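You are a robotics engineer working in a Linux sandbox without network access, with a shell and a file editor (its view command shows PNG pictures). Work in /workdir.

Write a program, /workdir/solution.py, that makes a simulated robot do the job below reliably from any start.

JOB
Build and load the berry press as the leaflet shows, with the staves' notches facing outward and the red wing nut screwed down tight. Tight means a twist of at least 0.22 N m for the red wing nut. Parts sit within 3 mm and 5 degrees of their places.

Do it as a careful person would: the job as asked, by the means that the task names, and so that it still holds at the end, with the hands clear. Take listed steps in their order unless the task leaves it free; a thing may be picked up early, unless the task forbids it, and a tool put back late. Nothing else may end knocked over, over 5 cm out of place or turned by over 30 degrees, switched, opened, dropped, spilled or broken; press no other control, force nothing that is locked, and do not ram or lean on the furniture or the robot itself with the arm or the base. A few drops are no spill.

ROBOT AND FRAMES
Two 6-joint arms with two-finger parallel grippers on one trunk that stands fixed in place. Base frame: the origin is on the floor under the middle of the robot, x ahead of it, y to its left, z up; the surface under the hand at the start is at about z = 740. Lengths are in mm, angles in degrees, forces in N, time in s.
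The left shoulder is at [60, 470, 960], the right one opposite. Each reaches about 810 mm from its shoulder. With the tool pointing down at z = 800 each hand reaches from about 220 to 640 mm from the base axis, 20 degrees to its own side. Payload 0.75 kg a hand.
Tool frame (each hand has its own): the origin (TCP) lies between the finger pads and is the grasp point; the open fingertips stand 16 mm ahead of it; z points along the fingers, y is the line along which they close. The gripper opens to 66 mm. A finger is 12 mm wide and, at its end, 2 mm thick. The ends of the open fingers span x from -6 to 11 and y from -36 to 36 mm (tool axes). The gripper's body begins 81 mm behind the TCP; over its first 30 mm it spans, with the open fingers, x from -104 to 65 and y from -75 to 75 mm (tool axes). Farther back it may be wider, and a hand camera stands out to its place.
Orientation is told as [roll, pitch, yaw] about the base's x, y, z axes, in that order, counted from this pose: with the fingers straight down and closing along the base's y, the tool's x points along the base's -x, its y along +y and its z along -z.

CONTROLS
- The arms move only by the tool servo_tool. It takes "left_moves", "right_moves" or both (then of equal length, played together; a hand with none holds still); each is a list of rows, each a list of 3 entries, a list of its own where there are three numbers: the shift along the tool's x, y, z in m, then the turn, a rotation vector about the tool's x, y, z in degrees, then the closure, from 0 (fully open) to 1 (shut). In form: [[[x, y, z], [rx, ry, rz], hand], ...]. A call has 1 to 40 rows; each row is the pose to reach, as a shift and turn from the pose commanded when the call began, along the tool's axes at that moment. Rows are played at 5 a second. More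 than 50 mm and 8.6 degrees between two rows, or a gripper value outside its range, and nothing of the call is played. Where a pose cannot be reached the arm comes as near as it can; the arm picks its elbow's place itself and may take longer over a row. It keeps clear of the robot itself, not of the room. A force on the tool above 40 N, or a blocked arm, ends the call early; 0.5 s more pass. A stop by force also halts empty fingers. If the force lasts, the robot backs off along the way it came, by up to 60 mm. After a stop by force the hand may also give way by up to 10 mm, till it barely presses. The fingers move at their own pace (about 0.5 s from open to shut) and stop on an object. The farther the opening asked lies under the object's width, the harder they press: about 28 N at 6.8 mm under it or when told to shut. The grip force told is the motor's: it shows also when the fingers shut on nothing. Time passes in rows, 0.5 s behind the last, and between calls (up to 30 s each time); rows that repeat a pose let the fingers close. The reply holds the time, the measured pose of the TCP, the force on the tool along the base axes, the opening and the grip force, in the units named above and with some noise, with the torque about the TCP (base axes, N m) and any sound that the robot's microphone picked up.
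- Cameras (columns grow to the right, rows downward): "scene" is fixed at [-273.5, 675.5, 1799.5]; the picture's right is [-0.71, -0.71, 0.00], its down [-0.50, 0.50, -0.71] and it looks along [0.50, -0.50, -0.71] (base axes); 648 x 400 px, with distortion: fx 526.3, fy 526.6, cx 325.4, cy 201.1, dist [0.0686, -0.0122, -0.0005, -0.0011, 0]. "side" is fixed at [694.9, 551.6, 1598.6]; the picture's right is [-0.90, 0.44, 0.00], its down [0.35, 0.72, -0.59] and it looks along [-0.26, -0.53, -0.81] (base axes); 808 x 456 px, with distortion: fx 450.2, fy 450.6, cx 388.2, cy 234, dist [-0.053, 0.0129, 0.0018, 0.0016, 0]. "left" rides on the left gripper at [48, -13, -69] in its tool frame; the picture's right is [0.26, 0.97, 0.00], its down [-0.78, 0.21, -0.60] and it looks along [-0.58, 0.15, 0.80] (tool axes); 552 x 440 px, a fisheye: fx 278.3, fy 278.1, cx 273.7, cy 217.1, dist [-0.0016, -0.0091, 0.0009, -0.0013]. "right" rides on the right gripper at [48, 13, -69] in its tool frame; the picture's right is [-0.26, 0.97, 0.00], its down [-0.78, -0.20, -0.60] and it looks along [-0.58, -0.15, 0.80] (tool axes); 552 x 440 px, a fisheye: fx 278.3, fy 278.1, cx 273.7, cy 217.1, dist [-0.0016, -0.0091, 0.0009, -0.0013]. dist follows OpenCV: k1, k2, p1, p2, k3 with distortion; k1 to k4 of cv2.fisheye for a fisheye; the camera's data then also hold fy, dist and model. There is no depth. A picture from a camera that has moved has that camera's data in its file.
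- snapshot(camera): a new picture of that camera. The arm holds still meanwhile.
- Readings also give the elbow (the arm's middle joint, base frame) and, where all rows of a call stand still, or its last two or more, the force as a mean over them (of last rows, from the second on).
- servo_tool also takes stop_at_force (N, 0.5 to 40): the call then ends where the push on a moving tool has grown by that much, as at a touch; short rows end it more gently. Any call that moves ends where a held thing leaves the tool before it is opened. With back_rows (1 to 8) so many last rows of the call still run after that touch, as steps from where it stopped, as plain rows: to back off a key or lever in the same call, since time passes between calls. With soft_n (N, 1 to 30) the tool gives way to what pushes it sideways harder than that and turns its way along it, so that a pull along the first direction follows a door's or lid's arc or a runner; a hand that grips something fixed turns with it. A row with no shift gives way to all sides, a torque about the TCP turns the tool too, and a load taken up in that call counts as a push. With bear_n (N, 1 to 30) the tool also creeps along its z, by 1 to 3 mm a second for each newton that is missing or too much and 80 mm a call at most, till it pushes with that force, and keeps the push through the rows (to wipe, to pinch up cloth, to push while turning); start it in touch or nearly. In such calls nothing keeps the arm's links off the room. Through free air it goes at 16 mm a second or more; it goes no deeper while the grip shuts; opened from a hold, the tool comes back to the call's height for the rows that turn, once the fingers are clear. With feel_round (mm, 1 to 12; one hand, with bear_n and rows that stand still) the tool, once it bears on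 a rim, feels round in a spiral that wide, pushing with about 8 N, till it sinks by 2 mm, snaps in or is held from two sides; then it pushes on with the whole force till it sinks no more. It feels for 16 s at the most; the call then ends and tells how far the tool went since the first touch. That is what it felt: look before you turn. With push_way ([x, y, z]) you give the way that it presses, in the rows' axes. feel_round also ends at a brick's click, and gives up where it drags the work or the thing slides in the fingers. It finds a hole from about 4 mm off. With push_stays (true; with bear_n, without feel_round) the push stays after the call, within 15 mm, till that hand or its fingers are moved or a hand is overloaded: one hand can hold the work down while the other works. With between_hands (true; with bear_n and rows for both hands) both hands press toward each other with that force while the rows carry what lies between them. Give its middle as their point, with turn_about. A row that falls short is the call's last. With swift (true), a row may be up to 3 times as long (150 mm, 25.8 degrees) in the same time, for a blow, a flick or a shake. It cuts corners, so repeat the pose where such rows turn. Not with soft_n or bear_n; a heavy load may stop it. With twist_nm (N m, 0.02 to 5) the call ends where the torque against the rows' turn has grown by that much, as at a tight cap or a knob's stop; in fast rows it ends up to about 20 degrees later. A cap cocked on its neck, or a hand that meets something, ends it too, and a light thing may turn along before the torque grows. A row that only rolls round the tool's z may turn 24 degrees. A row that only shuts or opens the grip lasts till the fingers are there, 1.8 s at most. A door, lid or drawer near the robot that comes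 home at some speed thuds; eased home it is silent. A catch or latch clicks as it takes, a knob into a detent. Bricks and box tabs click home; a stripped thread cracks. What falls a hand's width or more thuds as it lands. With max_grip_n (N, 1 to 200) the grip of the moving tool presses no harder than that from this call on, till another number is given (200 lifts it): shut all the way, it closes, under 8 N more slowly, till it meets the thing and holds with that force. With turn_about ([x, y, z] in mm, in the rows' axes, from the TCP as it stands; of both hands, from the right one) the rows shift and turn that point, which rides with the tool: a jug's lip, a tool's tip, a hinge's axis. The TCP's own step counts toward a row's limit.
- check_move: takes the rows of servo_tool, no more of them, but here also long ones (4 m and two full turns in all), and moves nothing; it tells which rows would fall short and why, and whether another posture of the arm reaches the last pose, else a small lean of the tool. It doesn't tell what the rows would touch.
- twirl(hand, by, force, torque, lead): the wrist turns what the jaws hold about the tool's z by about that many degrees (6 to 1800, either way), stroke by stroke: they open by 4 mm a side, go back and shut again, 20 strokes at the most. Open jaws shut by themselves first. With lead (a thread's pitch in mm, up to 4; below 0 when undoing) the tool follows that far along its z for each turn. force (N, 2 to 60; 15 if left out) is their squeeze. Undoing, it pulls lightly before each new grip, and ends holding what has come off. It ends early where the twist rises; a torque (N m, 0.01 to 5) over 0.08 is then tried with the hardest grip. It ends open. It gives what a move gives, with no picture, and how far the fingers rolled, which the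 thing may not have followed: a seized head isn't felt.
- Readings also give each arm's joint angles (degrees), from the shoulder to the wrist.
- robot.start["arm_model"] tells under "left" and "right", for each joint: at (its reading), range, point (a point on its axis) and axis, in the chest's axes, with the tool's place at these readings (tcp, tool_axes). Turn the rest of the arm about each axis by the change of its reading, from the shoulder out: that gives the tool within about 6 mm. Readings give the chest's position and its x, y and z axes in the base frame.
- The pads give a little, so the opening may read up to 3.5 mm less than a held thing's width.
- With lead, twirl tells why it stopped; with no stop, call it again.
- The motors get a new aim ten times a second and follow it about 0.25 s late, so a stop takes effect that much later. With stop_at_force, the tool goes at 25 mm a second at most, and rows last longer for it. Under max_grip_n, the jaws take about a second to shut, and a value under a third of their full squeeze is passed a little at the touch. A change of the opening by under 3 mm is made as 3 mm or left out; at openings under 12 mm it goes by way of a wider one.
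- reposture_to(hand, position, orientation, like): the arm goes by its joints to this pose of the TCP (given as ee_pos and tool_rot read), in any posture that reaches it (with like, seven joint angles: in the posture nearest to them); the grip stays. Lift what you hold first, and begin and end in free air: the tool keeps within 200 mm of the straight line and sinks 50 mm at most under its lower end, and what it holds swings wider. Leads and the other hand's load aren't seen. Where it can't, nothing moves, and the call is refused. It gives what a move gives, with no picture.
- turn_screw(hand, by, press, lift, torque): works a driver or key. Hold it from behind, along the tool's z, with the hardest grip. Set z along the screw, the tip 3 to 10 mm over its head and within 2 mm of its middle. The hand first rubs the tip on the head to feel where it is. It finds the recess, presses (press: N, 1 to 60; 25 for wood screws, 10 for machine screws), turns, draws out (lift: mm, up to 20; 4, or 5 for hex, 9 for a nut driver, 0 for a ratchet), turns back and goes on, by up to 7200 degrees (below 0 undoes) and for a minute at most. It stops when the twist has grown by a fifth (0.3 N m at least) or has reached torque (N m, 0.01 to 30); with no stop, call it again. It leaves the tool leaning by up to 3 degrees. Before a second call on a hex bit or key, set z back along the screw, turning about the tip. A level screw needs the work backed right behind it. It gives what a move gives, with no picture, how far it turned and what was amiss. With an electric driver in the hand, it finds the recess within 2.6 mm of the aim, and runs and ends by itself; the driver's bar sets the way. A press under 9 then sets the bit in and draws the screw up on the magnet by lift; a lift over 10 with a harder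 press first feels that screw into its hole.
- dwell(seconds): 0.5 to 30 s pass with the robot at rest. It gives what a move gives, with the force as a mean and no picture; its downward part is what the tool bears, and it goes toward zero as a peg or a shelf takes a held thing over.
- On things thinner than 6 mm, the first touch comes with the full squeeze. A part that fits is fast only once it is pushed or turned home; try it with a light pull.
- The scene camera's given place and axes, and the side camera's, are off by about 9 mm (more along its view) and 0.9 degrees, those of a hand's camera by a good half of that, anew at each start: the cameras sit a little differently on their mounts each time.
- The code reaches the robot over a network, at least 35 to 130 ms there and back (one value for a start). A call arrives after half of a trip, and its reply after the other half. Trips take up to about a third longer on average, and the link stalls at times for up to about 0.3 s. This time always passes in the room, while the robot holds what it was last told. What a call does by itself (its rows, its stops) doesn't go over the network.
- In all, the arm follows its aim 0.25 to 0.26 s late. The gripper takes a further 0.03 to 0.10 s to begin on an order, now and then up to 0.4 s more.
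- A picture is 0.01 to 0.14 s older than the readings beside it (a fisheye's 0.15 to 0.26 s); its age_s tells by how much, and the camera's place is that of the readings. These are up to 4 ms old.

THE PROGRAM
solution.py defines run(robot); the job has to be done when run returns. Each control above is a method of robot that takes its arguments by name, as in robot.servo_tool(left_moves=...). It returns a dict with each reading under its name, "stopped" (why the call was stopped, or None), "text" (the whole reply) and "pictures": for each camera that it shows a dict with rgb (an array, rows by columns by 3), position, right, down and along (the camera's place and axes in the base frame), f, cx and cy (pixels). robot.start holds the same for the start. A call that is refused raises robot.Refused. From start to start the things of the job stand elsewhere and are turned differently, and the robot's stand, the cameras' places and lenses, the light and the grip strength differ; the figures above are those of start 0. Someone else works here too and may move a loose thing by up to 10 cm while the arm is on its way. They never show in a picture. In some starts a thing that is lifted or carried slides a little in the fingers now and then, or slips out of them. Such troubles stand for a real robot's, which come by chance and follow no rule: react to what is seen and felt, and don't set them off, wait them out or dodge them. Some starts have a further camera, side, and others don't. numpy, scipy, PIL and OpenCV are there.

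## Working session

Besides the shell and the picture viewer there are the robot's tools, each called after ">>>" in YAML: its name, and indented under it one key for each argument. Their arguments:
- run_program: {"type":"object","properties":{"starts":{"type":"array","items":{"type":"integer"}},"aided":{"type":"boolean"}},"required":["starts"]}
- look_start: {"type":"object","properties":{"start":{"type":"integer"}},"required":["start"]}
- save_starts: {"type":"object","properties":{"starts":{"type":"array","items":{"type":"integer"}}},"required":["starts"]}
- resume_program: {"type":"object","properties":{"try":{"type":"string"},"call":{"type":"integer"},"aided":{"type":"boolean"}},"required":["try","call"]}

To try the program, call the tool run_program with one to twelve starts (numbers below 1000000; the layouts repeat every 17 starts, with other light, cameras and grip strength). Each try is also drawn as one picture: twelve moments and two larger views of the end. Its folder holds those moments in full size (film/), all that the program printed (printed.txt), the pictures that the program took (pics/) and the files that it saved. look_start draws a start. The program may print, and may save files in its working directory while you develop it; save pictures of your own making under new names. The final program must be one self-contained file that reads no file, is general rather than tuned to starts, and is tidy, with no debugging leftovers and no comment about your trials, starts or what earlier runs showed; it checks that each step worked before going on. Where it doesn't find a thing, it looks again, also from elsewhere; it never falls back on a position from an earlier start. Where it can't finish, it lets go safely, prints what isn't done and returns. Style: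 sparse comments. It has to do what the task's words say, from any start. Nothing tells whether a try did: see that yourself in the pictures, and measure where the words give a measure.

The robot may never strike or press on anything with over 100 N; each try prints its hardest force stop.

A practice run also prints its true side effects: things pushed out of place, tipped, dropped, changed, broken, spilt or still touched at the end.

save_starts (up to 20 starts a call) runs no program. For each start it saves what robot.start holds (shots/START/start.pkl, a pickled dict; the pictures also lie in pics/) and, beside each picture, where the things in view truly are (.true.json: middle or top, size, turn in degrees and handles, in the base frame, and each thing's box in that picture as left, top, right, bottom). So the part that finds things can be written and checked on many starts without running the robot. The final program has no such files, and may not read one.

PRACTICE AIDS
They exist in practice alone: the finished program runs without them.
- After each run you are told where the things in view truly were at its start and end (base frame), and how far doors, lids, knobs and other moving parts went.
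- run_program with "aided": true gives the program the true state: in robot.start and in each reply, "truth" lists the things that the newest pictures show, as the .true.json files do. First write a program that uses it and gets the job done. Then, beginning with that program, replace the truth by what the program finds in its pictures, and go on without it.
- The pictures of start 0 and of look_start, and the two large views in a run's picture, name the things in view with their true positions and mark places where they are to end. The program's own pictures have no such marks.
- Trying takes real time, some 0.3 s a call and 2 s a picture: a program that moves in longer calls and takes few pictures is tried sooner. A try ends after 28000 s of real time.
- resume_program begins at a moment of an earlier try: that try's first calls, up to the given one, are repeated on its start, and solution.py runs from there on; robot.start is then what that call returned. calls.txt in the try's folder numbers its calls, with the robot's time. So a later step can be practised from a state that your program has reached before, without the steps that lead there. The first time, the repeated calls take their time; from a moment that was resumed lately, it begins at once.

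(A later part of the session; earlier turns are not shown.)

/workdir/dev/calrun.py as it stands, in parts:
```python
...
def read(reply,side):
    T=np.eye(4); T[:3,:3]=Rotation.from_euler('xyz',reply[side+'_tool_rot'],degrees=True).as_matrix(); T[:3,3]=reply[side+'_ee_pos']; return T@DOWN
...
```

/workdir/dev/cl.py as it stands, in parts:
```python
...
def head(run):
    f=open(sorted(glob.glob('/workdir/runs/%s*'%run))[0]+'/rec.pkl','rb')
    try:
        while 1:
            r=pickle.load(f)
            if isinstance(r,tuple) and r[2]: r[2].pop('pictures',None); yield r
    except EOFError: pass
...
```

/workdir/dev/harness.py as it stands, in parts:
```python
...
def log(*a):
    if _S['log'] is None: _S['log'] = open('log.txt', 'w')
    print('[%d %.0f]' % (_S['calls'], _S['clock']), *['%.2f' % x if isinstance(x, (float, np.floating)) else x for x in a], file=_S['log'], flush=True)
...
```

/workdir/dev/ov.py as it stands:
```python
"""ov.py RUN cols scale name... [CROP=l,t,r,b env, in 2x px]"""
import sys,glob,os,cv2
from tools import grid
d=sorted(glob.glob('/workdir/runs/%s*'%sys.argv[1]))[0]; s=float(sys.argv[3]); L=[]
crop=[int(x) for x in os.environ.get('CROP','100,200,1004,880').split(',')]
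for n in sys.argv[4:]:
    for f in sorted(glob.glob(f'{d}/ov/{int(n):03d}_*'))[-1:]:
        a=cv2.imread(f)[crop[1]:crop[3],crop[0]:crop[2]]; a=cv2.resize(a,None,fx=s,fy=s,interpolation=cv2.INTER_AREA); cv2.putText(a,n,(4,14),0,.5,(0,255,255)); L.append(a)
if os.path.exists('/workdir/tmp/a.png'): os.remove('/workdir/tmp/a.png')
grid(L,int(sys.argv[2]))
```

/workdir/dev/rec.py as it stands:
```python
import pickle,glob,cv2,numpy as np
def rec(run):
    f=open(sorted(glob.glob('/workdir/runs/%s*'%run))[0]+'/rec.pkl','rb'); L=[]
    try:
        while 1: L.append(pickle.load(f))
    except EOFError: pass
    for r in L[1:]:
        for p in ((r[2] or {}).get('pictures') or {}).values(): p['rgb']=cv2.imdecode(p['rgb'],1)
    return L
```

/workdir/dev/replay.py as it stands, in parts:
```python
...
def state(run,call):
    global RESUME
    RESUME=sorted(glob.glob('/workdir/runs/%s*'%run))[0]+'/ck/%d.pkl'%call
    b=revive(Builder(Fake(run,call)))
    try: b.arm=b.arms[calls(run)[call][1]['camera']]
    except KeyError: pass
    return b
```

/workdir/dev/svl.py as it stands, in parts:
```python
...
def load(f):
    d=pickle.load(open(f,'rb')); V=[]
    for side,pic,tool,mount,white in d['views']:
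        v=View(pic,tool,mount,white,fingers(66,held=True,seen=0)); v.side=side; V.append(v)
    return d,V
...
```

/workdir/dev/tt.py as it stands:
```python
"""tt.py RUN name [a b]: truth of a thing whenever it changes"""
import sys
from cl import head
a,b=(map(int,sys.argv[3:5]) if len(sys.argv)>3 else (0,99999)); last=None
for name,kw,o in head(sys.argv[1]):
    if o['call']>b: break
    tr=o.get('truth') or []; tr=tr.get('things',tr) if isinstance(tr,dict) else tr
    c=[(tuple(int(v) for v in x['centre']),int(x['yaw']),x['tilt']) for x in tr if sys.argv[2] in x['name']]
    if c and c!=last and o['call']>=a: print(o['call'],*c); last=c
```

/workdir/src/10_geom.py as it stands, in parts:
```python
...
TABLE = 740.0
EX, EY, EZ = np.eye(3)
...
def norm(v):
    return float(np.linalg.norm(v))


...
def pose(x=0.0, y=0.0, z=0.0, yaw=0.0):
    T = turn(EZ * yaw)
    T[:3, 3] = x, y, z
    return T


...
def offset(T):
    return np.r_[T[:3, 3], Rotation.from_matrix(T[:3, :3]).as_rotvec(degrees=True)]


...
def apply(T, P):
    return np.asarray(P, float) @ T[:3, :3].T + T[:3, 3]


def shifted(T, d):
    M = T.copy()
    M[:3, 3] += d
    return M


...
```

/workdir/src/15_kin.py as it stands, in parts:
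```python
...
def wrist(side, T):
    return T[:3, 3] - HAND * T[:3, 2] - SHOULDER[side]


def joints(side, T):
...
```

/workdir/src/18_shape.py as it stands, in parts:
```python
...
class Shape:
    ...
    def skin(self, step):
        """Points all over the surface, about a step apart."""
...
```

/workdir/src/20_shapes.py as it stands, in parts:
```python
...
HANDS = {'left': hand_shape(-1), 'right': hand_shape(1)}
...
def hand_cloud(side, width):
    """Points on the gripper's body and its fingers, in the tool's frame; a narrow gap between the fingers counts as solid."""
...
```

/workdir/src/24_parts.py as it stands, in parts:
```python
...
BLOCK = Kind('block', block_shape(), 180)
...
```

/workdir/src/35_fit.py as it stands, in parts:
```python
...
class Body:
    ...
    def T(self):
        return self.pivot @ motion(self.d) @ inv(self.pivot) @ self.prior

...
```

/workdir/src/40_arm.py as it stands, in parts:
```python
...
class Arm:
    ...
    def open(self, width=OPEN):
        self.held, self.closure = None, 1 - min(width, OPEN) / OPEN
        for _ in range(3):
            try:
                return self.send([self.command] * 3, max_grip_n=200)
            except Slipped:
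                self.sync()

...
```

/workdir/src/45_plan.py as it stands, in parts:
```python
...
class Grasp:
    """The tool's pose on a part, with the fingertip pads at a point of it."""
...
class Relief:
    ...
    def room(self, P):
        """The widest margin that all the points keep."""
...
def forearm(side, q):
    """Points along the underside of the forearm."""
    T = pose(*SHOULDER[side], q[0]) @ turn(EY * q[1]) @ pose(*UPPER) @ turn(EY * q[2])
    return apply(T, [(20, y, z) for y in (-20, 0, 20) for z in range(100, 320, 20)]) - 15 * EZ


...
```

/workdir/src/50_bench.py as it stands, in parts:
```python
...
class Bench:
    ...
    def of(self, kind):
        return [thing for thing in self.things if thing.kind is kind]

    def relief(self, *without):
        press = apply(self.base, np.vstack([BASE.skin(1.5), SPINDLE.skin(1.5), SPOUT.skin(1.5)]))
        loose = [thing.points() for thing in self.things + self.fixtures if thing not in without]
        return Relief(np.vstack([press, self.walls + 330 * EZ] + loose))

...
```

```bash
cd /workdir/dev; cat plantest.py; cat > w1.py <<'E'
from replay import *
b=state('024_start42',678)
t=[t for t in b.of(BLOCK) if not t.seat][0]; R=b.relief(t); print(offset(t.T),offset(b.base)); print('walls',b.walls.min(0),b.walls.max(0))
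for y in (0,14,-14):
  for tilt in (35,40,45,50,55,60):
    for sk in (0,15,28):
      for a in (0,180):
       for s in (1,-1):
        g=Grasp((0,y,26),90,s*tilt,24,9); T=t.T@pose(yaw=a+sk)@g.T; w=norm(wrist('left',shifted(T,20*EZ)))
        if w>600: continue
        P=apply(T,hand_cloud('left',33 if not sk else 66)); q=joints('left',T)
        print(y,s*tilt,sk,a,'w %.0f'%w,q[3:].round(),'low %.0f %.0f'%(P[:,2].min()-TABLE,P[:len(HANDS['left'].skin(7)),2].min()-TABLE),'room',R.room(P),[R.room(P-k*T[:3,2]) for k in (15,45)],R.room(forearm('left',q)))
E
python3 w1.py | awk 'NR<3 || NR%2' | head -50
```

```text
"""plantest.py [v] layouts...  dry planner; scenes cached in tmp/scenes"""
import data
from replay import *
import replay,time
VERB=len(sys.argv)>2 and sys.argv[1]=='v'
if not VERB: replay.log=lambda *a:0
def keep(b,n):
    os.makedirs('/workdir/tmp/scenes',exist_ok=True); name=lambda k:[n for n,v in globals().items() if v is k][0]
    pickle.dump((b.base,b.front,b.walls,[(name(t.kind),t.T) for t in b.things],[(name(t.kind),t.T) for t in b.fixtures]),open('/workdir/tmp/scenes/%d.pkl'%n,'wb'))
def scene(n):
    b=Builder(Fake); f='/workdir/tmp/scenes/%d.pkl'%n
    if not os.path.exists(f):
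        V,B,Bt=data.calviews(n); b.base=B; b.front,b.walls=floor_plan(V)
        for k in (HOOP, STAVE, BAG, NUT, PLATE, BLOCK, BOARD): b.gather(V,k)
        keep(b,n)
    b.base,b.front,b.walls,th,fx=pickle.load(open(f,'rb')); b.things,b.fixtures=[[Thing(globals()[k],T) for k,T in L] for L in (th,fx)]
    return b
def dry(b,n):
    t0=time.time(); a=b.awkwardness(b.base[:3,3]); cl=[]
    for _ in range(6):
        side,s,h=b.better_place()
        if s is None: break
        if h: m=b.clearing(h[0],s); cl.append(h[0].kind.name); h[0].T=m[4]
        else: b.base=shifted(b.base,s); cl.append('%s%d'%(side[0],norm(s)))
    o=['%d %s awk %.1f>%.1f D %d/%d'%(n,cl,a,b.awkwardness(b.base[:3,3]),*[norm((b.base[:3,3]-x)[:2]) for x in SHOULDER.values()])]
    for kind,seats in SEATS.items():
        seats = sorted(seats, key=lambda s: -norm((b.base @ s.at)[:3, 3] - SHOULDER['left'])); o.append('|'+kind.name[-5:])
        for k,seat in enumerate(seats):
            for _ in range(4):
                if any(t.seat is seat for t in b.things): break
                th=[t for t in b.of(kind) if t.seat not in seats[:k]]
                m=th and b.plan(th,seat)
                if not m: o.append('FAIL'); break
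                thing,arm,g,T,goal,there=m; thing.T,thing.seat=goal,there
                o.append('%s%d%s%s'%(arm.side[0],lean_of(T@g.T@DOWN)+.5,'T' if kind is STAVE and g.cost else '','' if there is seat else '>'))
    print(*o,'%.0fs'%(time.time()-t0),flush=True)
if __name__=='__main__':
  for n in map(int,sys.argv[1+VERB:]): dry(scene(n),n)
[662.3  63.9 740.   -0.   -0.   39.3] [442.5 157.2 740.    0.    0.  -86.5]
walls [ 564. -800.  740.] [894. 310. 740.]
0 40 0 0 w 597 [ -20.   41. -148.] low 17 33 room 0.0 [0.0, 7.5] 18
0 -40 15 180 w 596 [-2. 37.  3.] low 17 42 room 12 [18, 12] 18
0 -40 28 180 w 599 [ 14.  40. -21.] low 17 42 room 18 [18, 18] 0.0
0 -45 0 180 w 590 [-27.  33.  38.] low 17 33 room 12 [12, 12] 18
0 -45 15 180 w 583 [-4. 25.  5.] low 17 33 room 1.5 [3, 1.5] 7.5
0 -45 28 180 w 586 [ 21.  29. -28.] low 17 33 room 4.5 [3, 4.5] 0.0
0 -50 0 180 w 579 [-41.  25.  52.] low 17 25 room 4.5 [4.5, 4.5] 4.5
0 -50 15 180 w 571 [-7. 15.  8.] low 17 25 room 0.0 [0.0, 0.0] 0.0
0 -50 28 180 w 575 [ 33.  20. -41.] low 17 25 room 0.0 [0.0, 0.0] 0.0
0 -55 0 180 w 570 [-60.  20.  71.] low 16 16 room 0.0 [0.0, 0.0] 1.5
0 -55 15 180 w 561 [-18.   6.  19.] low 16 16 room 0.0 [0.0, 0.0] 0.0
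0 -55 28 180 w 565 [ 57.  14. -65.] low 16 16 room 0.0 [0.0, 0.0] 0.0
0 -60 0 180 w 562 [-85.  19.  96.] low 8 8 room 0.0 [0.0, 0.0] 0.0
0 -60 15 180 w 553 [-144.    3.  145.] low 8 8 room 0.0 [0.0, 0.0] 0.0
0 -60 28 180 w 557 [  93.   13. -101.] low 8 8 room 0.0 [0.0, 0.0] 0.0
14 35 15 0 w 590 [  -2.   39. -177.] low 17 46 room 0.0 [0.0, 0.0] 18
14 40 0 0 w 584 [ -23.   35. -144.] low 17 33 room 0.0 [0.0, 4.5] 18
14 40 28 0 w 580 [ 17.  32. 154.] low 17 33 room 0.0 [0.0, 0.0] 0.0
14 45 15 0 w 564 [  -5.   19. -174.] low 17 20 room 0.0 [0.0, 0.0] 0.0
14 45 28 0 w 567 [ 27.  23. 144.] low 17 20 room 0.0 [0.0, 0.0] 0.0
14 50 0 0 w 562 [ -51.   22. -117.] low 8 8 room 0.0 [0.0, 0.0] 3
14 50 15 0 w 552 [ -11.   10. -168.] low 8 8 room 0.0 [0.0, 0.0] 0.0
14 50 28 0 w 557 [ 45.  16. 126.] low 8 8 room 0.0 [0.0, 0.0] 0.0
14 55 0 0 w 553 [-74.  19. -94.] low -5 -5 room 0.0 [0.0, 0.0] 1.5
14 55 15 0 w 543 [ -68.    2. -110.] low -5 -5 room 0.0 [0.0, 0.0] 0.0
14 55 28 0 w 548 [77. 13. 94.] low -5 -5 room 0.0 [0.0, 0.0] 0.0
14 60 0 0 w 547 [-98.  20. -70.] low -18 -18 room 0.0 [0.0, 0.0] 0.0
14 60 15 0 w 536 [-165.    8.  -14.] low -18 -18 room 0.0 [0.0, 0.0] 0.0
14 60 28 0 w 541 [112.  14.  60.] low -18 -18 room 0.0 [0.0, 0.0] 0.0
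-14 -35 15 180 w 597 [-2. 43.  3.] low 17 50 room 12 [12, 12] 18
-14 -40 0 180 w 590 [-22.  38.  34.] low 17 42 room 18 [18, 12] 18
-14 -40 28 180 w 585 [ 16.  34. -24.] low 17 42 room 7.5 [7.5, 7.5] 1.5
-14 -45 0 180 w 577 [-32.  29.  44.] low 17 33 room 7.5 [7.5, 4.5] 12
-14 -45 15 180 w 569 [-4. 21.  6.] low 17 33 room 0.0 [0.0, 0.0] 1.5
-14 -45 28 180 w 573 [ 25.  25. -33.] low 17 33 room 0.0 [0.0, 0.0] 0.0
-14 -50 0 180 w 566 [-47.  23.  60.] low 17 25 room 1.5 [1.5, 0.0] 7.5
-14 -50 15 180 w 557 [-9. 11. 10.] low 17 25 room 0.0 [0.0, 0.0] 0.0
-14 -50 28 180 w 561 [ 41.  17. -49.] low 17 25 room 0.0 [0.0, 0.0] 0.0
-14 -55 0 180 w 557 [-70.  19.  82.] low 16 16 room 0.0 [0.0, 0.0] 1.5
-14 -55 15 180 w 547 [-39.   3.  41.] low 16 16 room 0.0 [0.0, 0.0] 0.0
-14 -55 28 180 w 552 [ 71.  13. -79.] low 16 16 room 0.0 [0.0, 0.0] 0.0
-14 -60 0 180 w 549 [-94.  19. 106.] low 8 8 room 0.0 [0.0, 0.0] 0.0
-14 -60 15 180 w 539 [-161.    6.  163.] low 8 8 room 0.0 [0.0, 0.0] 0.0
-14 -60 28 180 w 544 [ 107.   14. -115.] low 8 8 room 0.0 [0.0, 0.0] 0.0
```

```bash
cd /workdir; for r in runs/02[0-4]_*; do n=$(basename $r); grep -B4 'held dropped' $r/log.txt | grep -E 'gripped|dropped|STOPPED|move ' | sed -E 's/ +/ /g' | cut -c1-90 | sed "s/^/$n /" ; done 2>/dev/null | grep -E 'RECOVER|STOPPED' | cut -c1-120; cd dev; python3 cl.py 024_start42 444 448;  python3 cl.py 024_start42 460 464
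```

```text
021_start19 [52 98] STOPPED stopped in row 8 (left hand): the held thing left the tool; the commanded 
021_start19 [52 98] RECOVER pulp bag held dropped [ 366.7 -30.4 1020.8] 0.00
022_start27 [193 307] STOPPED stopped in row 5 (left hand): the held thing left the tool; the commande
022_start27 [193 307] RECOVER pulp bag held dropped [322. 51.6 983.8] 7.00
023_start25 [320 434] STOPPED stopped in row 1 (left hand): the held thing left the tool; the commande
023_start25 [320 434] RECOVER pulp bag held dropped [467.1 191.5 873. ] 0.00
023_start27 [252 358] STOPPED stopped in row 5 (left hand): the held thing left the tool; the commande
023_start27 [252 358] RECOVER pulp bag held dropped [379.2 109.7 989.5] 0.00
024_start39 [324 500] STOPPED stopped in row 1 (left hand): the held thing left the tool; the commande
024_start39 [324 500] RECOVER hoop held dropped [352.8 471.5 787.8] 0.00
024_start42 [447 714] STOPPED stopped in row 5 (left hand): the held thing left the tool; the commande
024_start42 [447 714] RECOVER half board held dropped [349.7 14.7 908.1] 0.00
024_start42 [463 740] STOPPED stopped in row 5 (left hand): the held thing left the tool; the commande
024_start42 [463 740] RECOVER half board held dropped [358.7 14.6 914.3] 0.00
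024_start43 [483 756] STOPPED stopped in row 6 (left hand): the held thing left the tool; the commande
024_start43 [483 756] RECOVER hoop held dropped [379.8 423.8 913.9] 0.00
444 708 l servo 6 rows to 2 0 27 | 0 -0 0 | 0.64  -> 312.6 -5.4 773.9 | -1 10 -4 F 2 -1 4 T 0.28 0.10 -0.08 w 23.9 0.1 
445 710 l servo 3 rows to 0 0 0 | 0 0 0 | 1.00 {'max_grip_n': 200} -> 312.6 -5.5 773.7 | -1 10 -4 F 2 -2 6 T 0.28 0.09 -0.09 w 14.4 33.3 
446 711 l servo 6 rows to 1 -6 -38 | 1 -1 0 | 1.00  -> 312.5 -5.7 790.2 | -1 10 -4 F 4 -7 -6 T -0.26 -0.19 0.05 w 14.4 32.7 
447 714 l servo 21 rows to -139 168 -168 | -1 -0 -4 | 1.00  -> 343.9 5.6 904.0 | -0 10 -4 F -8 12 -3 T -0.29 -0.12 0.03 w 0.0 26.1 stopped in row 5 (left hand): the held thing left the tool; 
448 715 l repos   -> 343.9 5.5 904.2 | -0 10 -4 F -7 11 -3 T -0.29 -0.12 0.04 w 0.0 25.1 
460 735 l servo 3 rows to -2 -3 2 | 0 -0 0 | 0.64  -> 337.8 -4.6 774.5 | -2 10 4 F -9 13 4 T 0.02 -0.11 -0.01 w 24.5 0.0 
461 737 l servo 3 rows to 0 0 0 | 0 0 0 | 1.00 {'max_grip_n': 200} -> 337.9 -4.7 774.4 | -2 10 4 F -7 11 3 T -0.06 0.07 -0.01 w 14.4 33.2 
462 738 l servo 5 rows to 3 -4 -34 | 1 -1 0 | 1.00  -> 337.4 -4.2 791.1 | -1 10 4 F 4 -8 -6 T -0.30 -0.12 0.10 w 14.4 32.8 
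463 740 l servo 20 rows to -136 141 -168 | -3 -1 4 | 1.00  -> 353.7 4.8 910.5 | -1 10 4 F -9 12 -3 T -0.27 -0.14 0.05 w 0.0 23.0 stopped in row 5 (left hand): the held thing left the tool; 
464 741 l repos   -> 353.8 4.3 912.7 | -1 10 4 F -10 13 -4 T -0.28 -0.10 0.04 w 0.0 23.1 
```

```bash
cd /workdir; for n in 34 35 36 37 38 39 41 42 43; do echo == $n; W=130 ./lg 024_start$n 'move|seated hoop|gate|sunk|grip 0|RECOVER|MARK (stave|hoop)' | sed -n '/MARK stave/,/MARK hoop/p' | grep -v MARK | tail -7 | cut -d' ' -f3-; done; cat dev/b4.py; python3 - <<'E'
import json,glob
d=json.load(open(sorted(glob.glob('/workdir/shots/0/pics/*side*.true.json'))[0]))
d=d.get('things',d) if isinstance(d,dict) else d
seen=set()
for x in d:
    if x['name'] not in seen: seen.add(x['name']); print({k:v for k,v in x.items() if k!='box'})
E
```

```text
== 34
grip 0.54 [0.6 0.1 -0.8 1.4 -1.1 0.1]
gate [-1.1 -0.5 3.6 -1.9 0.9 -0.5]
grip 0.54 [0.1 0 -0.2 0.2 -0.4 0.1]
gate [-0.4 0.4 1.6 -0.6 -0.1 0]
sunk to 8 [1.3 -0.9 -7.6 -0.7 -0.3 0.1] [-0.8 0.9 -0.9]
sunk to 5 [0.8 -0.6 -6.7 -0.6 -0.1 0.1] [1.9 -1.1 1.3]
seated hoop score 0.56 [-0.8 -0.5 -2.2 1.5 -0.3] TRUE [-1 -2.3 -0.6] yaw 0.8 tilt 0 base [-7.5 2.3]
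== 35
grip 0.66 [0.1 0.1 -0.1 -0.5 0.4 0]
gate [-0.5 -1.2 -4.6 1 -1.3 -0.1]
grip 0.66 [0 0 0 -0.1 0.1 0]
gate [-1.3 0.2 0.4 0.4 -0.4 0.3]
sunk to 8 [-1.8 -0.7 -7.2 0 -0.5 0.4] [0.2 -0.6 0.4]
sunk to 5 [-1.8 -1 -4.7 0 -0.5 0.4] [0.6 -0.5 1]
seated hoop score 0.59 [-1 1.6 -3.2 1.8 -0.4] TRUE [-3.1 0 -0.6] yaw 8.2 tilt 0 base [-4.7 4]
== 36
move left 0 lean 0 [344.1 445.9 740] [460.6 177.5 867.6] True
grip 0.65 [0.3 0.7 0 -0.1 0.3 0.3]
grip 0.63 [0.2 0.1 -0.4 0.1 0 0.1]
gate [0.5 -0.7 4.2 -0.4 -0.3 -0.2]
sunk to 8 [0.7 -1.8 -7.5 -0.6 -0.3 -0.2] [-5 4.4 0.1]
sunk to 5 [0.6 -1.3 -6.9 -0.5 -0.2 -0.2] [-0.6 -0.5 2.6]
seated hoop score 0.54 [-0.5 -1.4 -2.1 0.6 -0.6] TRUE [-0.2 -3.4 -0.6] yaw -1.5 tilt 0 base [-11.2 -2.2]
== 37
grip 0.58 [0.5 0.2 -0.7 0.2 -0.3 0.2]
gate [1.1 -2.7 3.6 -0.5 0.1 0]
grip 0.60 [-0.3 -0.1 0.4 -0.2 0.2 -0.1]
gate [-0.5 0.6 -0.5 0.1 0 0.3]
sunk to 8 [-1 1.1 -8.2 0.1 -0.1 0.3] [1.7 -1.2 0.8]
sunk to 5 [-0.5 0.2 -4.1 -0.1 -0.1 0.3] [2.2 -3.3 0.6]
seated hoop score 0.51 [-0.2 0.3 -2.4 1.2 -0.5] TRUE [0.4 0.5 -0.6] yaw 0.6 tilt 0 base [-10.6 9.4]
== 38
move left 25 lean 0 [346.1 363.5 740] [437.3 160.5 867.6] True
grip 0.66 [0.8 -0.1 -1.3 0.1 -0.3 -0.4]
grip 0.64 [0.1 0 -0.1 -0.1 0 0]
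gate [-0.5 -0.3 -0.8 0.5 0.4 0.2]
sunk to 8 [-1.1 -1.2 -8.4 0.2 0.5 0.2] [-0.6 0.8 0.3]
sunk to 5 [-1.8 -0.8 -5.9 0.3 0.6 0.2] [0.3 -0.1 1.4]
seated hoop score 0.60 [-3 2.1 -2.9 1.1 -0.9] TRUE [-2.5 1 -0.6] yaw -1.3 tilt 0 base [1.1 -1.1]
== 39
move left 25 lean 0 [341 396.3 740] [384.1 165.8 867.6] True
grip 0.63 [0.8 -0.2 0.2 0.1 -0.7 -0.2]
grip 0.62 [0 0 -0.1 0.2 -0.2 0]
gate [0 -0.1 0.6 -0.5 0.4 0.2]
sunk to 8 [0.2 -0.4 -7.6 -0.4 0.4 0.4] [0.2 -0.7 2]
sunk to 5 [-1.1 -0.9 -4.8 -0.6 0.5 0.5] [1.6 -0.3 3.8]
seated hoop score 0.60 [-0.8 -0.1 -2.8 1.1 -0.3] TRUE [-0.4 -2.5 -0.6] yaw -0.7 tilt 0 base [-5.6 -4.4]
== 41
move left 0 lean 0 [336.4 300 740] [301.4 46.6 867.6] True
grip 0.55 [0.2 0.3 1 -0.2 0.1 0.3]
grip 0.59 [0.6 0.1 -1 0.1 0.6 0.3]
gate [0.5 -0.3 1.4 0.3 0.4 -0.4]
sunk to 8 [-0.6 0.8 -9.5 0.6 0.6 -0.4] [1.1 -0.2 1.6]
sunk to 5 [-1.9 1.4 -6.4 0.8 0.7 -0.5] [0.8 -1.5 3.7]
seated hoop score 0.47 [-0.6 -2.5 -1.2 0.7 2.6] TRUE [-0.8 -3.2 -0.6] yaw 3.2 tilt 0 base [-4.1 6.2]
== 42
move left 25 lean 0 [413.7 392 740] [442.5 157.2 867.6] True
grip 0.70 [-0.4 -0.3 -0.4 -0.8 0.2 -0.2]
grip 0.71 [0.1 0 -0.2 0.2 0 0.1]
gate [0 -0.3 -2.1 -0.1 0.4 -0.1]
sunk to 8 [-0.9 -0.5 -8.1 0 0.4 -0.2] [1.4 -1.3 1]
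sunk to 5 [-0.8 -0.8 -4.7 0 0.4 -0.3] [0.9 -0.1 2.2]
seated hoop score 0.61 [-1.2 0.4 -2.7 1.2 0.2] TRUE [-1.5 -1.4 -0.6] yaw -0.5 tilt 0 base [-1.1 -3.6]
== 43
move left 25 lean 0 [371 368.4 740] [427.3 150.8 867.6] True
grip 0.68 [1 -0.4 -1.8 -0.2 -0.7 -0.2]
grip 0.64 [0.1 0 -4.3 -0.1 0.1 -0.3]
gate [0.9 -0.1 4.1 0.2 -0.1 0.5]
sunk to 8 [-0.3 0.7 -8.9 0.4 0 0.2] [-0.4 -0.5 0.5]
sunk to 5 [-0.1 0.4 -4.9 0.3 0.1 0.2] [0.7 -0.3 1.1]
seated hoop score 0.55 [0.2 -1.7 -2.3 1.5 -1.2] TRUE [0.7 -2.5 -0.6] yaw 0.3 tilt 0 base [-11.8 2.2]
import sys,re,glob,numpy as np
from cl import head
for run in sys.argv[1:]:
    L=open(glob.glob('/workdir/runs/%s*/log.txt'%run)[0]).read().split('\n'); ev={}
    for l in L:
        m=re.match(r'\[(\d+) \d+\] (sunk to (23|17)|gate)',l)
        if m: ev[int(m[1])]=m[3] or 'g'
    out=[]; prev=None
    for name,kw,o in head(run):
        tr=o.get('truth') or []
        st=[x for x in tr if 'stave' in x['name'] and x['centre'][2]>830]; bo=[x for x in tr if 'board' in x['name']]; ba=[x for x in tr if 'base' in x['name']]; ho=[x for x in tr if 'hoop' in x['name']]
        if len(st)==10: ax=np.mean([x['centre'] for x in st],0)
        if o['call'] in ev and bo and bo[0]['centre'][2]>875 and ba:
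            a=np.radians(ba[0]['yaw']); R=np.array([[np.cos(a),np.sin(a)],[-np.sin(a),np.cos(a)]]); d=R@(bo[0]['centre']-ax)[:2]; s=np.sign(d[1])
            t='%s(%.1f %.1f z%d t%d)'%(ev[o['call']],d[0]*s,d[1]*s-26.5,bo[0]['centre'][2]-872,bo[0]['tilt'])
            if ev[o['call']]=='g': prev=t+'h%s'%((R@(ho[0]['centre']-ax)[:2]*s).round().astype(int)) if ho else t
            else: out+=[prev or '',t]; prev=None
    print(run[-2:],*out[:10])
{'name': 'press base', 'centre': [372.0, 18.0, 848.0], 'size': [198.0, 233.0, 216.0], 'yaw': -84.0, 'tilt': 0, 'foot_top_z': [740.0, 956.0]}
{'name': 'oak stave', 'centre': [458.0, 373.0, 795.0], 'size': [29.0, 14.0, 95.0], 'yaw': -63.0, 'tilt': 0, 'foot_top_z': [748.0, 843.0]}
{'name': 'green hoop', 'centre': [291.0, 272.0, 748.0], 'size': [184.0, 146.0, 16.0], 'yaw': -82.0, 'tilt': 0, 'foot_top_z': [740.0, 756.0]}
{'name': 'pulp bag', 'centre': [336.0, -188.0, 775.0], 'size': [95.0, 38.0, 62.0], 'yaw': -89.0, 'tilt': 0, 'foot_top_z': [744.0, 806.0]}
{'name': 'half board', 'centre': [301.0, -461.0, 760.0], 'size': [106.0, 53.0, 40.0], 'yaw': -73.0, 'tilt': 0, 'foot_top_z': [740.0, 780.0]}
{'name': 'press block', 'centre': [383.0, -319.0, 758.0], 'size': [24.0, 56.0, 36.0], 'yaw': 79.0, 'tilt': 0, 'foot_top_z': [740.0, 776.0]}
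```

```bash
cd /workdir/dev; cat > h2.py <<'E'
import sys,re,glob,numpy as np
from cl import head
np.set_printoptions(precision=1,suppress=True,linewidth=200)
for run in sys.argv[1:]:
    L=open(glob.glob('/workdir/runs/%s*/log.txt'%run)[0]).read().split('\n')
    a=[int(l[1:].split()[0]) for l in L if 'sunk to 8 ' in l][-1]; marks=[int(l[1:].split()[0]) for l in L if 'MARK' in l and not 'stave' in l and not 'bag' in l]
    last=None; ax=None; print(run)
    for name,kw,o in head(run):
        tr=o.get('truth') or []
        st=[x for x in tr if 'stave' in x['name'] and x['centre'][2]>830]; ho=[x for x in tr if 'hoop' in x['name']]; ba=[x for x in tr if 'base' in x['name']]
        if ba: B=ba[0]
        if not(a-2<=o['call']<=a+7 or o['call'] in marks and o['call']>a) or not ho: continue
        y=np.radians(B['yaw']); R=np.array([[np.cos(y),np.sin(y)],[-np.sin(y),np.cos(y)]]); f=lambda p:R@(np.array(p[:2])-B['centre'][:2])-[0,8.4]
        P=np.array([f(x['centre']) for x in st]); o_=np.argsort(np.arctan2(P[:,1],P[:,0]))
        s='hoop %s z%d t%d n%d mean %s r %s tilt %s'%(f(ho[0]['centre']),ho[0]['centre'][2],ho[0]['tilt'],len(st),P.mean(0),(np.linalg.norm(P,axis=1)-62.7)[o_].round().astype(int),np.array([x['tilt'] for x in st])[o_])
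        if s!=last: print(' ',o['call'],name[:4],s)
        last=s
E
python3 h2.py 024_start{36,41,34,38}
```

```text
024_start36
  330 serv hoop [-0.1 -1.3] z895 t1 n10 mean [ 0.3 -0.5] r [ 0  0  0  1  1  0  0 -1 -1  0] tilt [0 0 0 0 0 0 0 0 0 0]
  332 serv hoop [-1.1 -1.2] z884 t0 n10 mean [ 0.2 -0.6] r [ 0  0  0  1  0  0 -1 -1 -1  0] tilt [0 0 0 0 2 0 1 0 0 0]
  333 serv hoop [-1.1 -1.2] z884 t0 n10 mean [ 0.2 -0.5] r [ 0  0  0  1  0  0  0 -1 -1  0] tilt [0 0 0 0 1 0 0 0 0 0]
  335 serv hoop [-0.3 -2.3] z875 t0 n10 mean [-0.1 -0.4] r [ 0  0  0  1 -2 -1  0 -1 -1  0] tilt [0 0 0 0 4 2 0 0 1 0]
  336 serv hoop [-0.3 -2.3] z875 t0 n10 mean [-0.  -0.4] r [ 0  0  0  1 -1 -1  0 -1 -1  0] tilt [0 0 0 0 3 2 0 0 1 0]
  455 snap hoop [ 1.7 -2.6] z875 t0 n10 mean [ 0.4 -0.4] r [ 0  0  1  1  1  0  0 -1 -1 -1] tilt [0 0 0 0 1 0 0 1 1 1]
  598 snap hoop [ 1.7 -2.6] z875 t0 n10 mean [ 0.4 -0.3] r [ 0  0  0  1  1  0  0 -1 -1 -1] tilt [0 0 0 0 0 0 0 1 1 0]
  647 snap hoop [ 1.7 -2.6] z875 t0 n10 mean [ 0.4 -0.3] r [ 0  0  0  1  1  0  0 -1 -1 -1] tilt [0 0 0 0 0 0 0 0 1 0]
024_start41
  468 serv hoop [-0.4 -0.2] z896 t0 n10 mean [0.1 0.3] r [1 0 0 0 0 0 1 1 1 0] tilt [0 0 0 0 0 0 0 0 0 0]
  470 serv hoop [0.7 0.6] z885 t0 n10 mean [0.2 0.3] r [0 0 0 0 0 0 1 1 1 0] tilt [0 0 0 0 0 0 0 0 0 0]
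  471 serv hoop [0.9 1.6] z882 t1 n10 mean [0.4 0.5] r [-1  0  0  0  0  0  1  1  1  0] tilt [2 1 0 0 0 0 0 0 0 2]
  473 serv hoop [-0.4 -0.2] z876 t1 n10 mean [0.5 0.6] r [-3  0  0  0  0  0  1  1  1  0] tilt [4 0 0 0 0 0 0 0 0 3]
  474 serv hoop [-0.8 -2.1] z875 t0 n10 mean [0.  0.1] r [1 0 0 0 0 0 0 0 0 0] tilt [1 0 0 0 0 0 1 1 1 0]
  535 snap hoop [-0.8 -2.1] z875 t0 n10 mean [0.1 0. ] r [0 0 0 0 0 0 0 0 0 0] tilt [0 0 0 0 0 0 0 0 0 0]
  651 snap hoop [0.5 4.7] z875 t0 n10 mean [0.4 1.3] r [ 0 -2 -1 -1  0  1  3  3  2  0] tilt [1 3 3 2 0 1 3 4 2 0]
024_start34
  413 serv hoop [ 0.3 -0.3] z901 t2 n10 mean [0.4 0.3] r [ 0  0 -1  0  0  1  1  1  0  0] tilt [0 0 0 0 0 0 0 0 0 0]
  415 serv hoop [-0.9 -1.2] z888 t2 n10 mean [0.3 0.3] r [ 0  0 -1  0  0  1  0  1  0  0] tilt [0 0 0 0 0 0 1 1 0 0]
  416 serv hoop [-0.9 -1.2] z887 t2 n10 mean [0.3 0.3] r [ 0  0 -1  0  0  1  0  1  0  0] tilt [0 0 0 0 0 0 1 1 0 0]
  418 serv hoop [-0.9 -1.2] z875 t0 n10 mean [0.6 0.3] r [-2  0 -1  0  0  1  0  1  0  0] tilt [4 0 0 0 0 0 0 0 0 0]
  419 serv hoop [-0.9 -1.2] z875 t0 n10 mean [0.5 0.2] r [-1  0 -1  0  0  1  0  1  0  0] tilt [2 0 0 0 0 0 0 0 0 0]
  556 snap hoop [-1.7 -0. ] z875 t0 n10 mean [0.1 0.4] r [-1  0 -1  0  0  0  0  1  0  1] tilt [1 1 0 0 0 1 0 0 0 1]
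  635 snap hoop [-1.7 -0. ] z875 t0 n10 mean [0.1 0.4] r [-1  0 -1  0  0  0  0  1  0  1] tilt [1 0 0 0 0 0 0 0 0 1]
024_start38
  366 serv hoop [ 0.1 -0.3] z901 t0 n10 mean [0.3 0. ] r [0 0 0 1 0 1 1 0 0 0] tilt [0 0 0 0 0 0 0 0 0 0]
  368 serv hoop [-0.7  0.8] z887 t0 n10 mean [0.3 0. ] r [0 0 0 1 0 1 1 0 0 0] tilt [0 0 0 0 0 0 0 0 0 0]
  369 serv hoop [-0.7  0.8] z884 t0 n10 mean [0.3 0. ] r [0 0 0 1 0 1 1 0 0 0] tilt [0 0 0 0 0 0 0 0 0 0]
  371 serv hoop [-2.6  2.1] z875 t0 n10 mean [0.1 0.2] r [ 0  0 -1 -1  0  0  0  0  0 -2] tilt [0 0 0 2 2 1 0 0 0 3]
  372 serv hoop [-2.6  2.1] z875 t0 n10 mean [-0.1  0.3] r [ 0  0 -1 -1  0  0  0  0  0  0] tilt [0 0 0 2 2 1 0 0 0 0]
  477 snap hoop [-1.4 -4.2] z875 t0 n10 mean [-0.1 -1. ] r [-1  3  3  0  0 -1 -2 -2 -1  0] tilt [0 4 4 0 0 2 3 3 2 0]
  570 snap hoop [-1.4 -4.2] z875 t0 n10 mean [-0.  -0.8] r [-1  2  2  0  0 -1 -2 -2 -1  0] tilt [0 3 3 0 0 1 2 2 1 0]
  610 snap hoop [-1.3 -3.2] z875 t0 n10 mean [-0.  -0.8] r [-1  2  2  0  0 -1 -2 -2 -1  0] tilt [0 3 3 0 0 1 2 2 1 0]
```

```bash
cd /workdir; W=140 ./lg 024_start41 'move|seated|mate|gate|sunk|grip 0|RECOVER|MARK|STOP|SHORT' | sed -n '/MARK hoop/,/MARK half/p' | cut -d' ' -f1,3- | tail -42; cd dev; python3 tt.py 024_start41 'half board' 560 660 | tail -12;  python3 tt.py 024_start41 hoop 540 660 | tail
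```

```text
[476 MARK hoop real 932
[476 move right 12 lean 24 [416.4 -514.2 740] [328.4 51.8 852] True
[487 grip 0.74 [-2 0 1 -0.1 -0.9 0.5]
[493 grip 0.67 [-0.1 0.1 0.2 -0.2 -0.6 0.2]
[493 gate [-0.5 -1.1 -3.5 0.6 0.2 -0.5]
[497 grip 0.69 [0 0 0 -0.1 0.1 -0.1]
[497 gate [-0.8 -0.7 -0.7 -0.1 -0.1 0.1]
[498 sunk to 23 [-1.8 -1.2 -22.6 0 0 0.1] [3.2 3.8 3]
[499 sunk to 17 [-1.9 -1.2 -16.3 0 0 0.1] [3 3.6 3]
[502 grip 0.72 [0 -0.1 0 0.1 0.1 0]
[502 gate [-0.2 -0.5 -0.2 0 -0.1 0.1]
[503 sunk to 0.50 [0.5 0.8 -0.5 0.1 -0.2 0.2] [-7.1 -9.9 2]
[509 seated half board score 0.72 [-0.4 0.6 0 0 -0.1] TRUE [-1.1 -0.1 0] yaw 0.2 tilt 0 base [-4.1 6.2]
[509 move right 19 lean 12 [265.7 -505.2 740] [274.4 41.4 852] True
[518 grip 0.65 [0.4 0.1 1.3 -0.9 -1.1 -1.3]
[522 grip 0.55 [0.1 0.1 0.1 -0.4 0 -0.1]
[522 gate [0.5 -0.3 -1.9 -0.6 0.2 0.2]
[523 sunk to 23 [0.5 0.4 -22.7 -0.6 0.4 0.3] [2.2 7.6 3.1]
[524 sunk to 17 [0 -0.9 -19.9 -0.9 0.4 0.2] [0.6 3.5 2.9]
[527 grip 0.59 [0 0.2 -0.2 0 0.2 0.1]
[527 gate [-0.3 -0.4 0.8 0 0.3 0]
[528 sunk to 0.50 [-1.6 -1.5 -0.9 -0.2 0.3 0.1] [2 5.6 7.4]
[535 mate half board score 0.68 [-0.5 0.5 0 0 0.1] TRUE [-1.1 -0.1 0] yaw 0.2 tilt 0 base [-4.1 6.2]
[535 seated half board score 0.73 [0.8 -0.2 0 0 -0.2] 
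[535 MARK half board real 1048
560 ((324, 59, 872), -79, 0)
608 ((324, 59, 872), -78, 0)
628 ((332, 48, 874), -97, 6)
630 ((330, 50, 872), -97, 0)
644 ((330, 50, 872), -96, 0)
540 ((294, 53, 875), 104, 0)
615 ((295, 53, 875), 104, 0)
628 ((302, 53, 876), 100, 1)
629 ((303, 53, 876), 100, 1)
630 ((301, 53, 875), 101, 0)
```

```bash
cd /workdir; W=140 ./lg 024_start41 'move|seated|mate|gate|sunk|grip 0|aim|RECOVER|MARK|STOP|SHORT' | sed -n '/MARK block/,$p' | cut -d' ' -f1,3- | head -24; W=140 ./lg 024_start38 'move|seated|mate|gate|sunk|grip 0|RECOVER|MARK|STOP|SHORT' | sed -n '/MARK hoop/,/MARK half/p' | cut -d' ' -f1,3- | head -34; cd dev; python3 tt.py 024_start38 hoop 372 480 | tail; CROP=250,250,854,760 python3 ov.py 024_start41 4 0.55 602 606 609 612
```

```text
[651 MARK block real 1313
[651 move right 2 lean 12 [537.9 -449.2 740] [301.4 46.6 901.7] True
[663 grip 0.52 [-0.9 0 -0.1 0.4 -1.2 0]
[663 aim press 0.13 [-2.3 0.6 0.3 0.4 0.3 0.2] [0.9 0.9 0.6 0.4 0.4 0.3]
[672 grip 0.52 [0 0 0.1 0.2 0.1 0]
[672 aim press 0.26 [-0.4 -0.9 0 0.2 0.4 0.1] [0.8 0.9 0.6 0.4 0.3 0.3]
[672 gate [-0.6 0.2 -13.5 -0.5 -1.3 -0.1]
[673 sunk to 44.30 [-3.2 -3.3 -55 -1.6 -0.5 0] [9.2 17.1 8.8]
[676 grip 0.51 [0.1 0 0.2 0.1 0.6 0]
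[676 aim press 0.10 [-0.1 0.1 0.3 0.3 0.5 0.1] [0.9 0.8 0.6 0.4 0.4 0.3]
[685 grip 0.51 [0 0 0.1 0 0.1 0]
[685 aim press 0.30 [-0.2 0.1 -0.4 0 0.1 0.3] [0.9 0.9 0.6 0.4 0.3 0.3]
[685 gate [0.7 -0.3 -13.9 0 -1.2 -0.3]
[686 sunk to 44.30 [-0.3 -2.8 -53.5 -0.8 -0.9 -0.1] [6.7 15.3 7.6]
[689 grip 0.45 [0.1 0.1 -0.2 -0.2 2.9 0]
[689 aim press 0.23 [0.2 0.4 0.1 0.2 0.6 0.1] [0.8 0.8 0.6 0.4 0.3 0.3]
[695 grip 0.48 [0 0 0 0 0.2 0]
[695 aim press 0.28 [0.1 0.6 -0.4 0.1 0.1 0.4] [0.8 0.8 0.5 0.4 0.3 0.3]
[695 gate [0.2 -0.9 0.7 0.2 -1 -0.4]
[696 sunk to 44.30 [0.7 -2.3 -49 -0.1 -1.3 -0.3] [7.3 16.4 5.6]
[697 sunk to -2.00 [-2.5 -8.4 -42.3 -4 0.6 -1] [-1.9 -6.4 36.2]
[698 STOPPED stopped in row 14 (right hand): the force on the tool passed its limit at 44 N (the readings are from after the stop); th
[698 RECOVER plate held [305.9 60 968.3] 30.70
[702 grip 0.21 [-4 -0.1 0 0 12.8 0]
[374 MARK hoop real 713
[374 move right 63 lean 0 [380.3 -263.6 740] [306.5 20 740] False
[386 grip 0.58 [-0.4 0.1 0.1 1.1 -0.7 -0.5]
[388 sunk to -2 [-0.5 1.2 0 0.3 0 -0.3] [-6.6 -13.4 6.7]
[392 move left 28 lean 12 [306.5 20 740] [464.5 164.5 852] True
[404 grip 0.64 [-0.8 0 -0.8 -0.1 1 0.1]
[409 grip 0.59 [0 -0.1 0.5 -0.1 0.1 -0.1]
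[409 gate [0.1 0.5 -4 0.1 -0.2 0.7]
[410 sunk to 23 [1.4 -0.8 -21.4 0.1 -0.1 0.3] [5 -4.3 3]
[411 sunk to 17 [-0.5 0.4 -15.6 0.2 0 0.3] [2.5 -1.2 2.6]
[413 grip 0.54 [-0.3 -0.1 -0.2 0.4 -0.5 0.1]
[413 gate [-0.2 -0.4 2 -0.5 0.6 -0.4]
[414 sunk to 0.50 [-1.3 -0.9 -3 -0.4 1.1 -0.3] [1.3 -0.9 4.4]
[420 seated half board score 0.76 [0.4 0.3 0 0 -0.5] TRUE [0.2 -0.7 0] yaw -0.3 tilt 0 base [1.1 -1.1]
[420 move right 63 lean 0 [532.4 -378.5 740] [306.5 20 740] False
[431 grip 0.53 [-1.2 0 0.5 1.2 -0.5 -0.2]
[433 sunk to -2 [-0.9 -0.6 0.5 -0.3 0.2 0] [0.9 1.4 7.2]
[437 move left 28 lean 12 [306.5 20 740] [410.1 156.6 852] True
[447 grip 0.58 [1 -0.1 -1 0.5 0.6 0]
[450 grip 0.50 [-0.3 -0.2 0.6 0.2 -0.8 0]
[450 gate [0.1 0 0.5 0.4 -0.8 -0.4]
[451 sunk to 23 [-1.5 -0.8 -26.2 0.7 -0.3 -0.5] [1 -1.2 6]
[452 sunk to 17 [-4.3 -0.9 -17.9 0.7 -0.1 -0.3] [3.7 -2.1 6.2]
[460 grip 0.50 [4.9 -0.1 -0.4 0.3 -11.2 1.7]
[460 gate [9 1 -0.5 3.1 -11 -2.1]
[468 grip 0.67 [-3.1 -0.2 -1.2 -0.4 -7.3 0.5]
[468 gate [-0.6 -0.1 -0.6 0.6 -6.4 -0.9]
[470 grip 0.68 [-0.7 0.2 0 -0.2 -1.3 -0.1]
[470 gate [-0.4 -1 0.2 -0.4 -1.7 -0.2]
[471 sunk to 0.50 [-1.5 -0.8 -1.6 -0.2 -1.4 -0.4] [0.5 -2.7 5.4]
[477 mate half board score 0.65 [-1.1 -0.7 0 0 0.7] TRUE [-1.1 -2.5 0] yaw -0.3 tilt 0 base [1.1 -1.1]
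[477 seated half board score 0.72 [-0.8 1.5 0 0 0.1] 
[477 MARK half board real 910
372 ((439, 162, 875), -83, 0)
451 ((438, 161, 875), -82, 0)
452 ((435, 161, 875), -83, 0)
453 ((432, 162, 875), -83, 0)
455 ((432, 162, 876), -83, 0)
456 ((431, 161, 876), -84, 0)
458 ((432, 161, 876), -84, 0)
459 ((431, 160, 875), -84, 0)
461 ((432, 160, 875), -83, 0)
471 ((433, 160, 875), -83, 0)
```

```bash
cd /workdir; W=140 ./lg 024_start41 'move|seated|mate|gate|sunk|grip 0|gripped|sight|RECOVER|MARK|STOP|SHORT' | sed -n '/MARK half/,/MARK block/p' | cut -d' ' -f1,3- | tail -36; cd dev;  CROP=200,200,904,860 python3 ov.py 024_start41 4 0.48 614 624 640 672
```

```text
[584 sight block score 0.77 merit 0.64 [-2.7 1.5 0 0 0 -0.1] [-1.3 -0.4 -2.3 0.1 -0.2 0]
[588 gripped 54.90 56 29.20 [1.3 -0.5 -1.6 -0.1 -0.2 0.1]
[592 grip 0.65 [-0.8 0.3 2.1 -0.2 2.3 -0.4]
[598 grip 0.71 [0.1 0 -0.1 -0.3 0.2 0.3]
[598 gate [-0.1 -0.2 0.1 -0.1 -0.7 -0.3]
[599 sunk to 17 [0.5 1.9 -10.1 0.4 -0.9 -0.4] [3 5.9 3.6]
[600 sunk to 5 [-0.2 -0.1 -6.3 -0.1 -0.7 -0.2] [2.4 6.2 2.9]
[604 grip 0.70 [-0.7 0.2 0.7 0.6 -1.9 0.2]
[604 gate [-0.5 -1.2 -2.2 1.9 0.2 -0.4]
[609 grip 0.73 [-0.1 0.1 0.3 0.9 0 0.2]
[609 gate [-1.1 -0.8 1.8 0 0.8 -0.5]
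[611 grip 0.72 [-0.1 0.3 0.5 0.9 -0.1 0.2]
[611 gate [-0.4 0 1.1 0.2 1.3 -0.6]
[612 sunk to 0.50 [-1.1 -0.9 -3.4 -0.1 1.5 -0.5] [2.4 4.3 6]
[618 seated block score 0.64 [-2.9 1.7 0 0 -1.1] AMISS TRUE [-1.8 3.2 0.3] yaw 0.2 tilt 0 base [-4.1 6.2]
[618 mate block score 0.64 [-1.1 0.6 0 0 0.8] 
[618 move left 1 lean 12 [295.8 67 865.7] [296.9 70.2 865.7] True
[621 sight block score 0.71 merit 0.48 [-1.2 -0.6 0.1 -0.3 0.8 1] [-0.6 0.9 -3.7 -0.1 0.2 0]
[626 gripped 54.90 56 29.00 [-0.4 1.8 -2.1 0.4 0.1 0.1]
[628 STOPPED stopped in row 35 (left hand): the arm was blocked (hand on something outside); the commanded pose is now the measured on
[628 RECOVER block held [328.3 71.6 906.5] 56.50
[632 grip 0.49 [-3.4 -0.4 1.5 1.6 12.8 3.3]
[636 grip 0.67 [0.7 0 0.1 -0.5 1.2 3.5]
[636 gate [1.6 -0.1 0.9 -2.4 -2.8 -2.2]
[638 grip 0.72 [1 0.2 -0.8 -0.4 2.8 0.2]
[638 gate [0.2 0.3 0.5 -2.6 -0.9 0.6]
[640 grip 0.70 [0 0 0.3 -0.3 -0.1 0.1]
[640 gate [0.8 -0.3 -0.5 0.1 -0.5 0.4]
[641 sunk to 17 [0.5 -0.7 -17.3 0.3 -0.3 0.4] [1.2 -1.2 4]
[642 sunk to 5 [0.1 -0.2 -4.2 0.2 -0.4 0.3] [-0.6 0 3.7]
[645 grip 0.72 [0 0.1 -0.2 0.7 0.4 0]
[645 gate [-0.6 0.3 1 -0.1 1 -0.4]
[646 sunk to 0.50 [-0.7 0.4 -2.8 0 1.1 -0.3] [0.4 1.5 6.2]
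[651 seated block score 0.75 [-1.1 -1.2 0 0 -0.5] TRUE [-1.4 0.1 0.3] yaw 1.2 tilt 0 base [-4.1 6.2]
[651 mate block score 0.42 [-1.1 0.6 0 0 0.8] 
[651 MARK block real 1313
```

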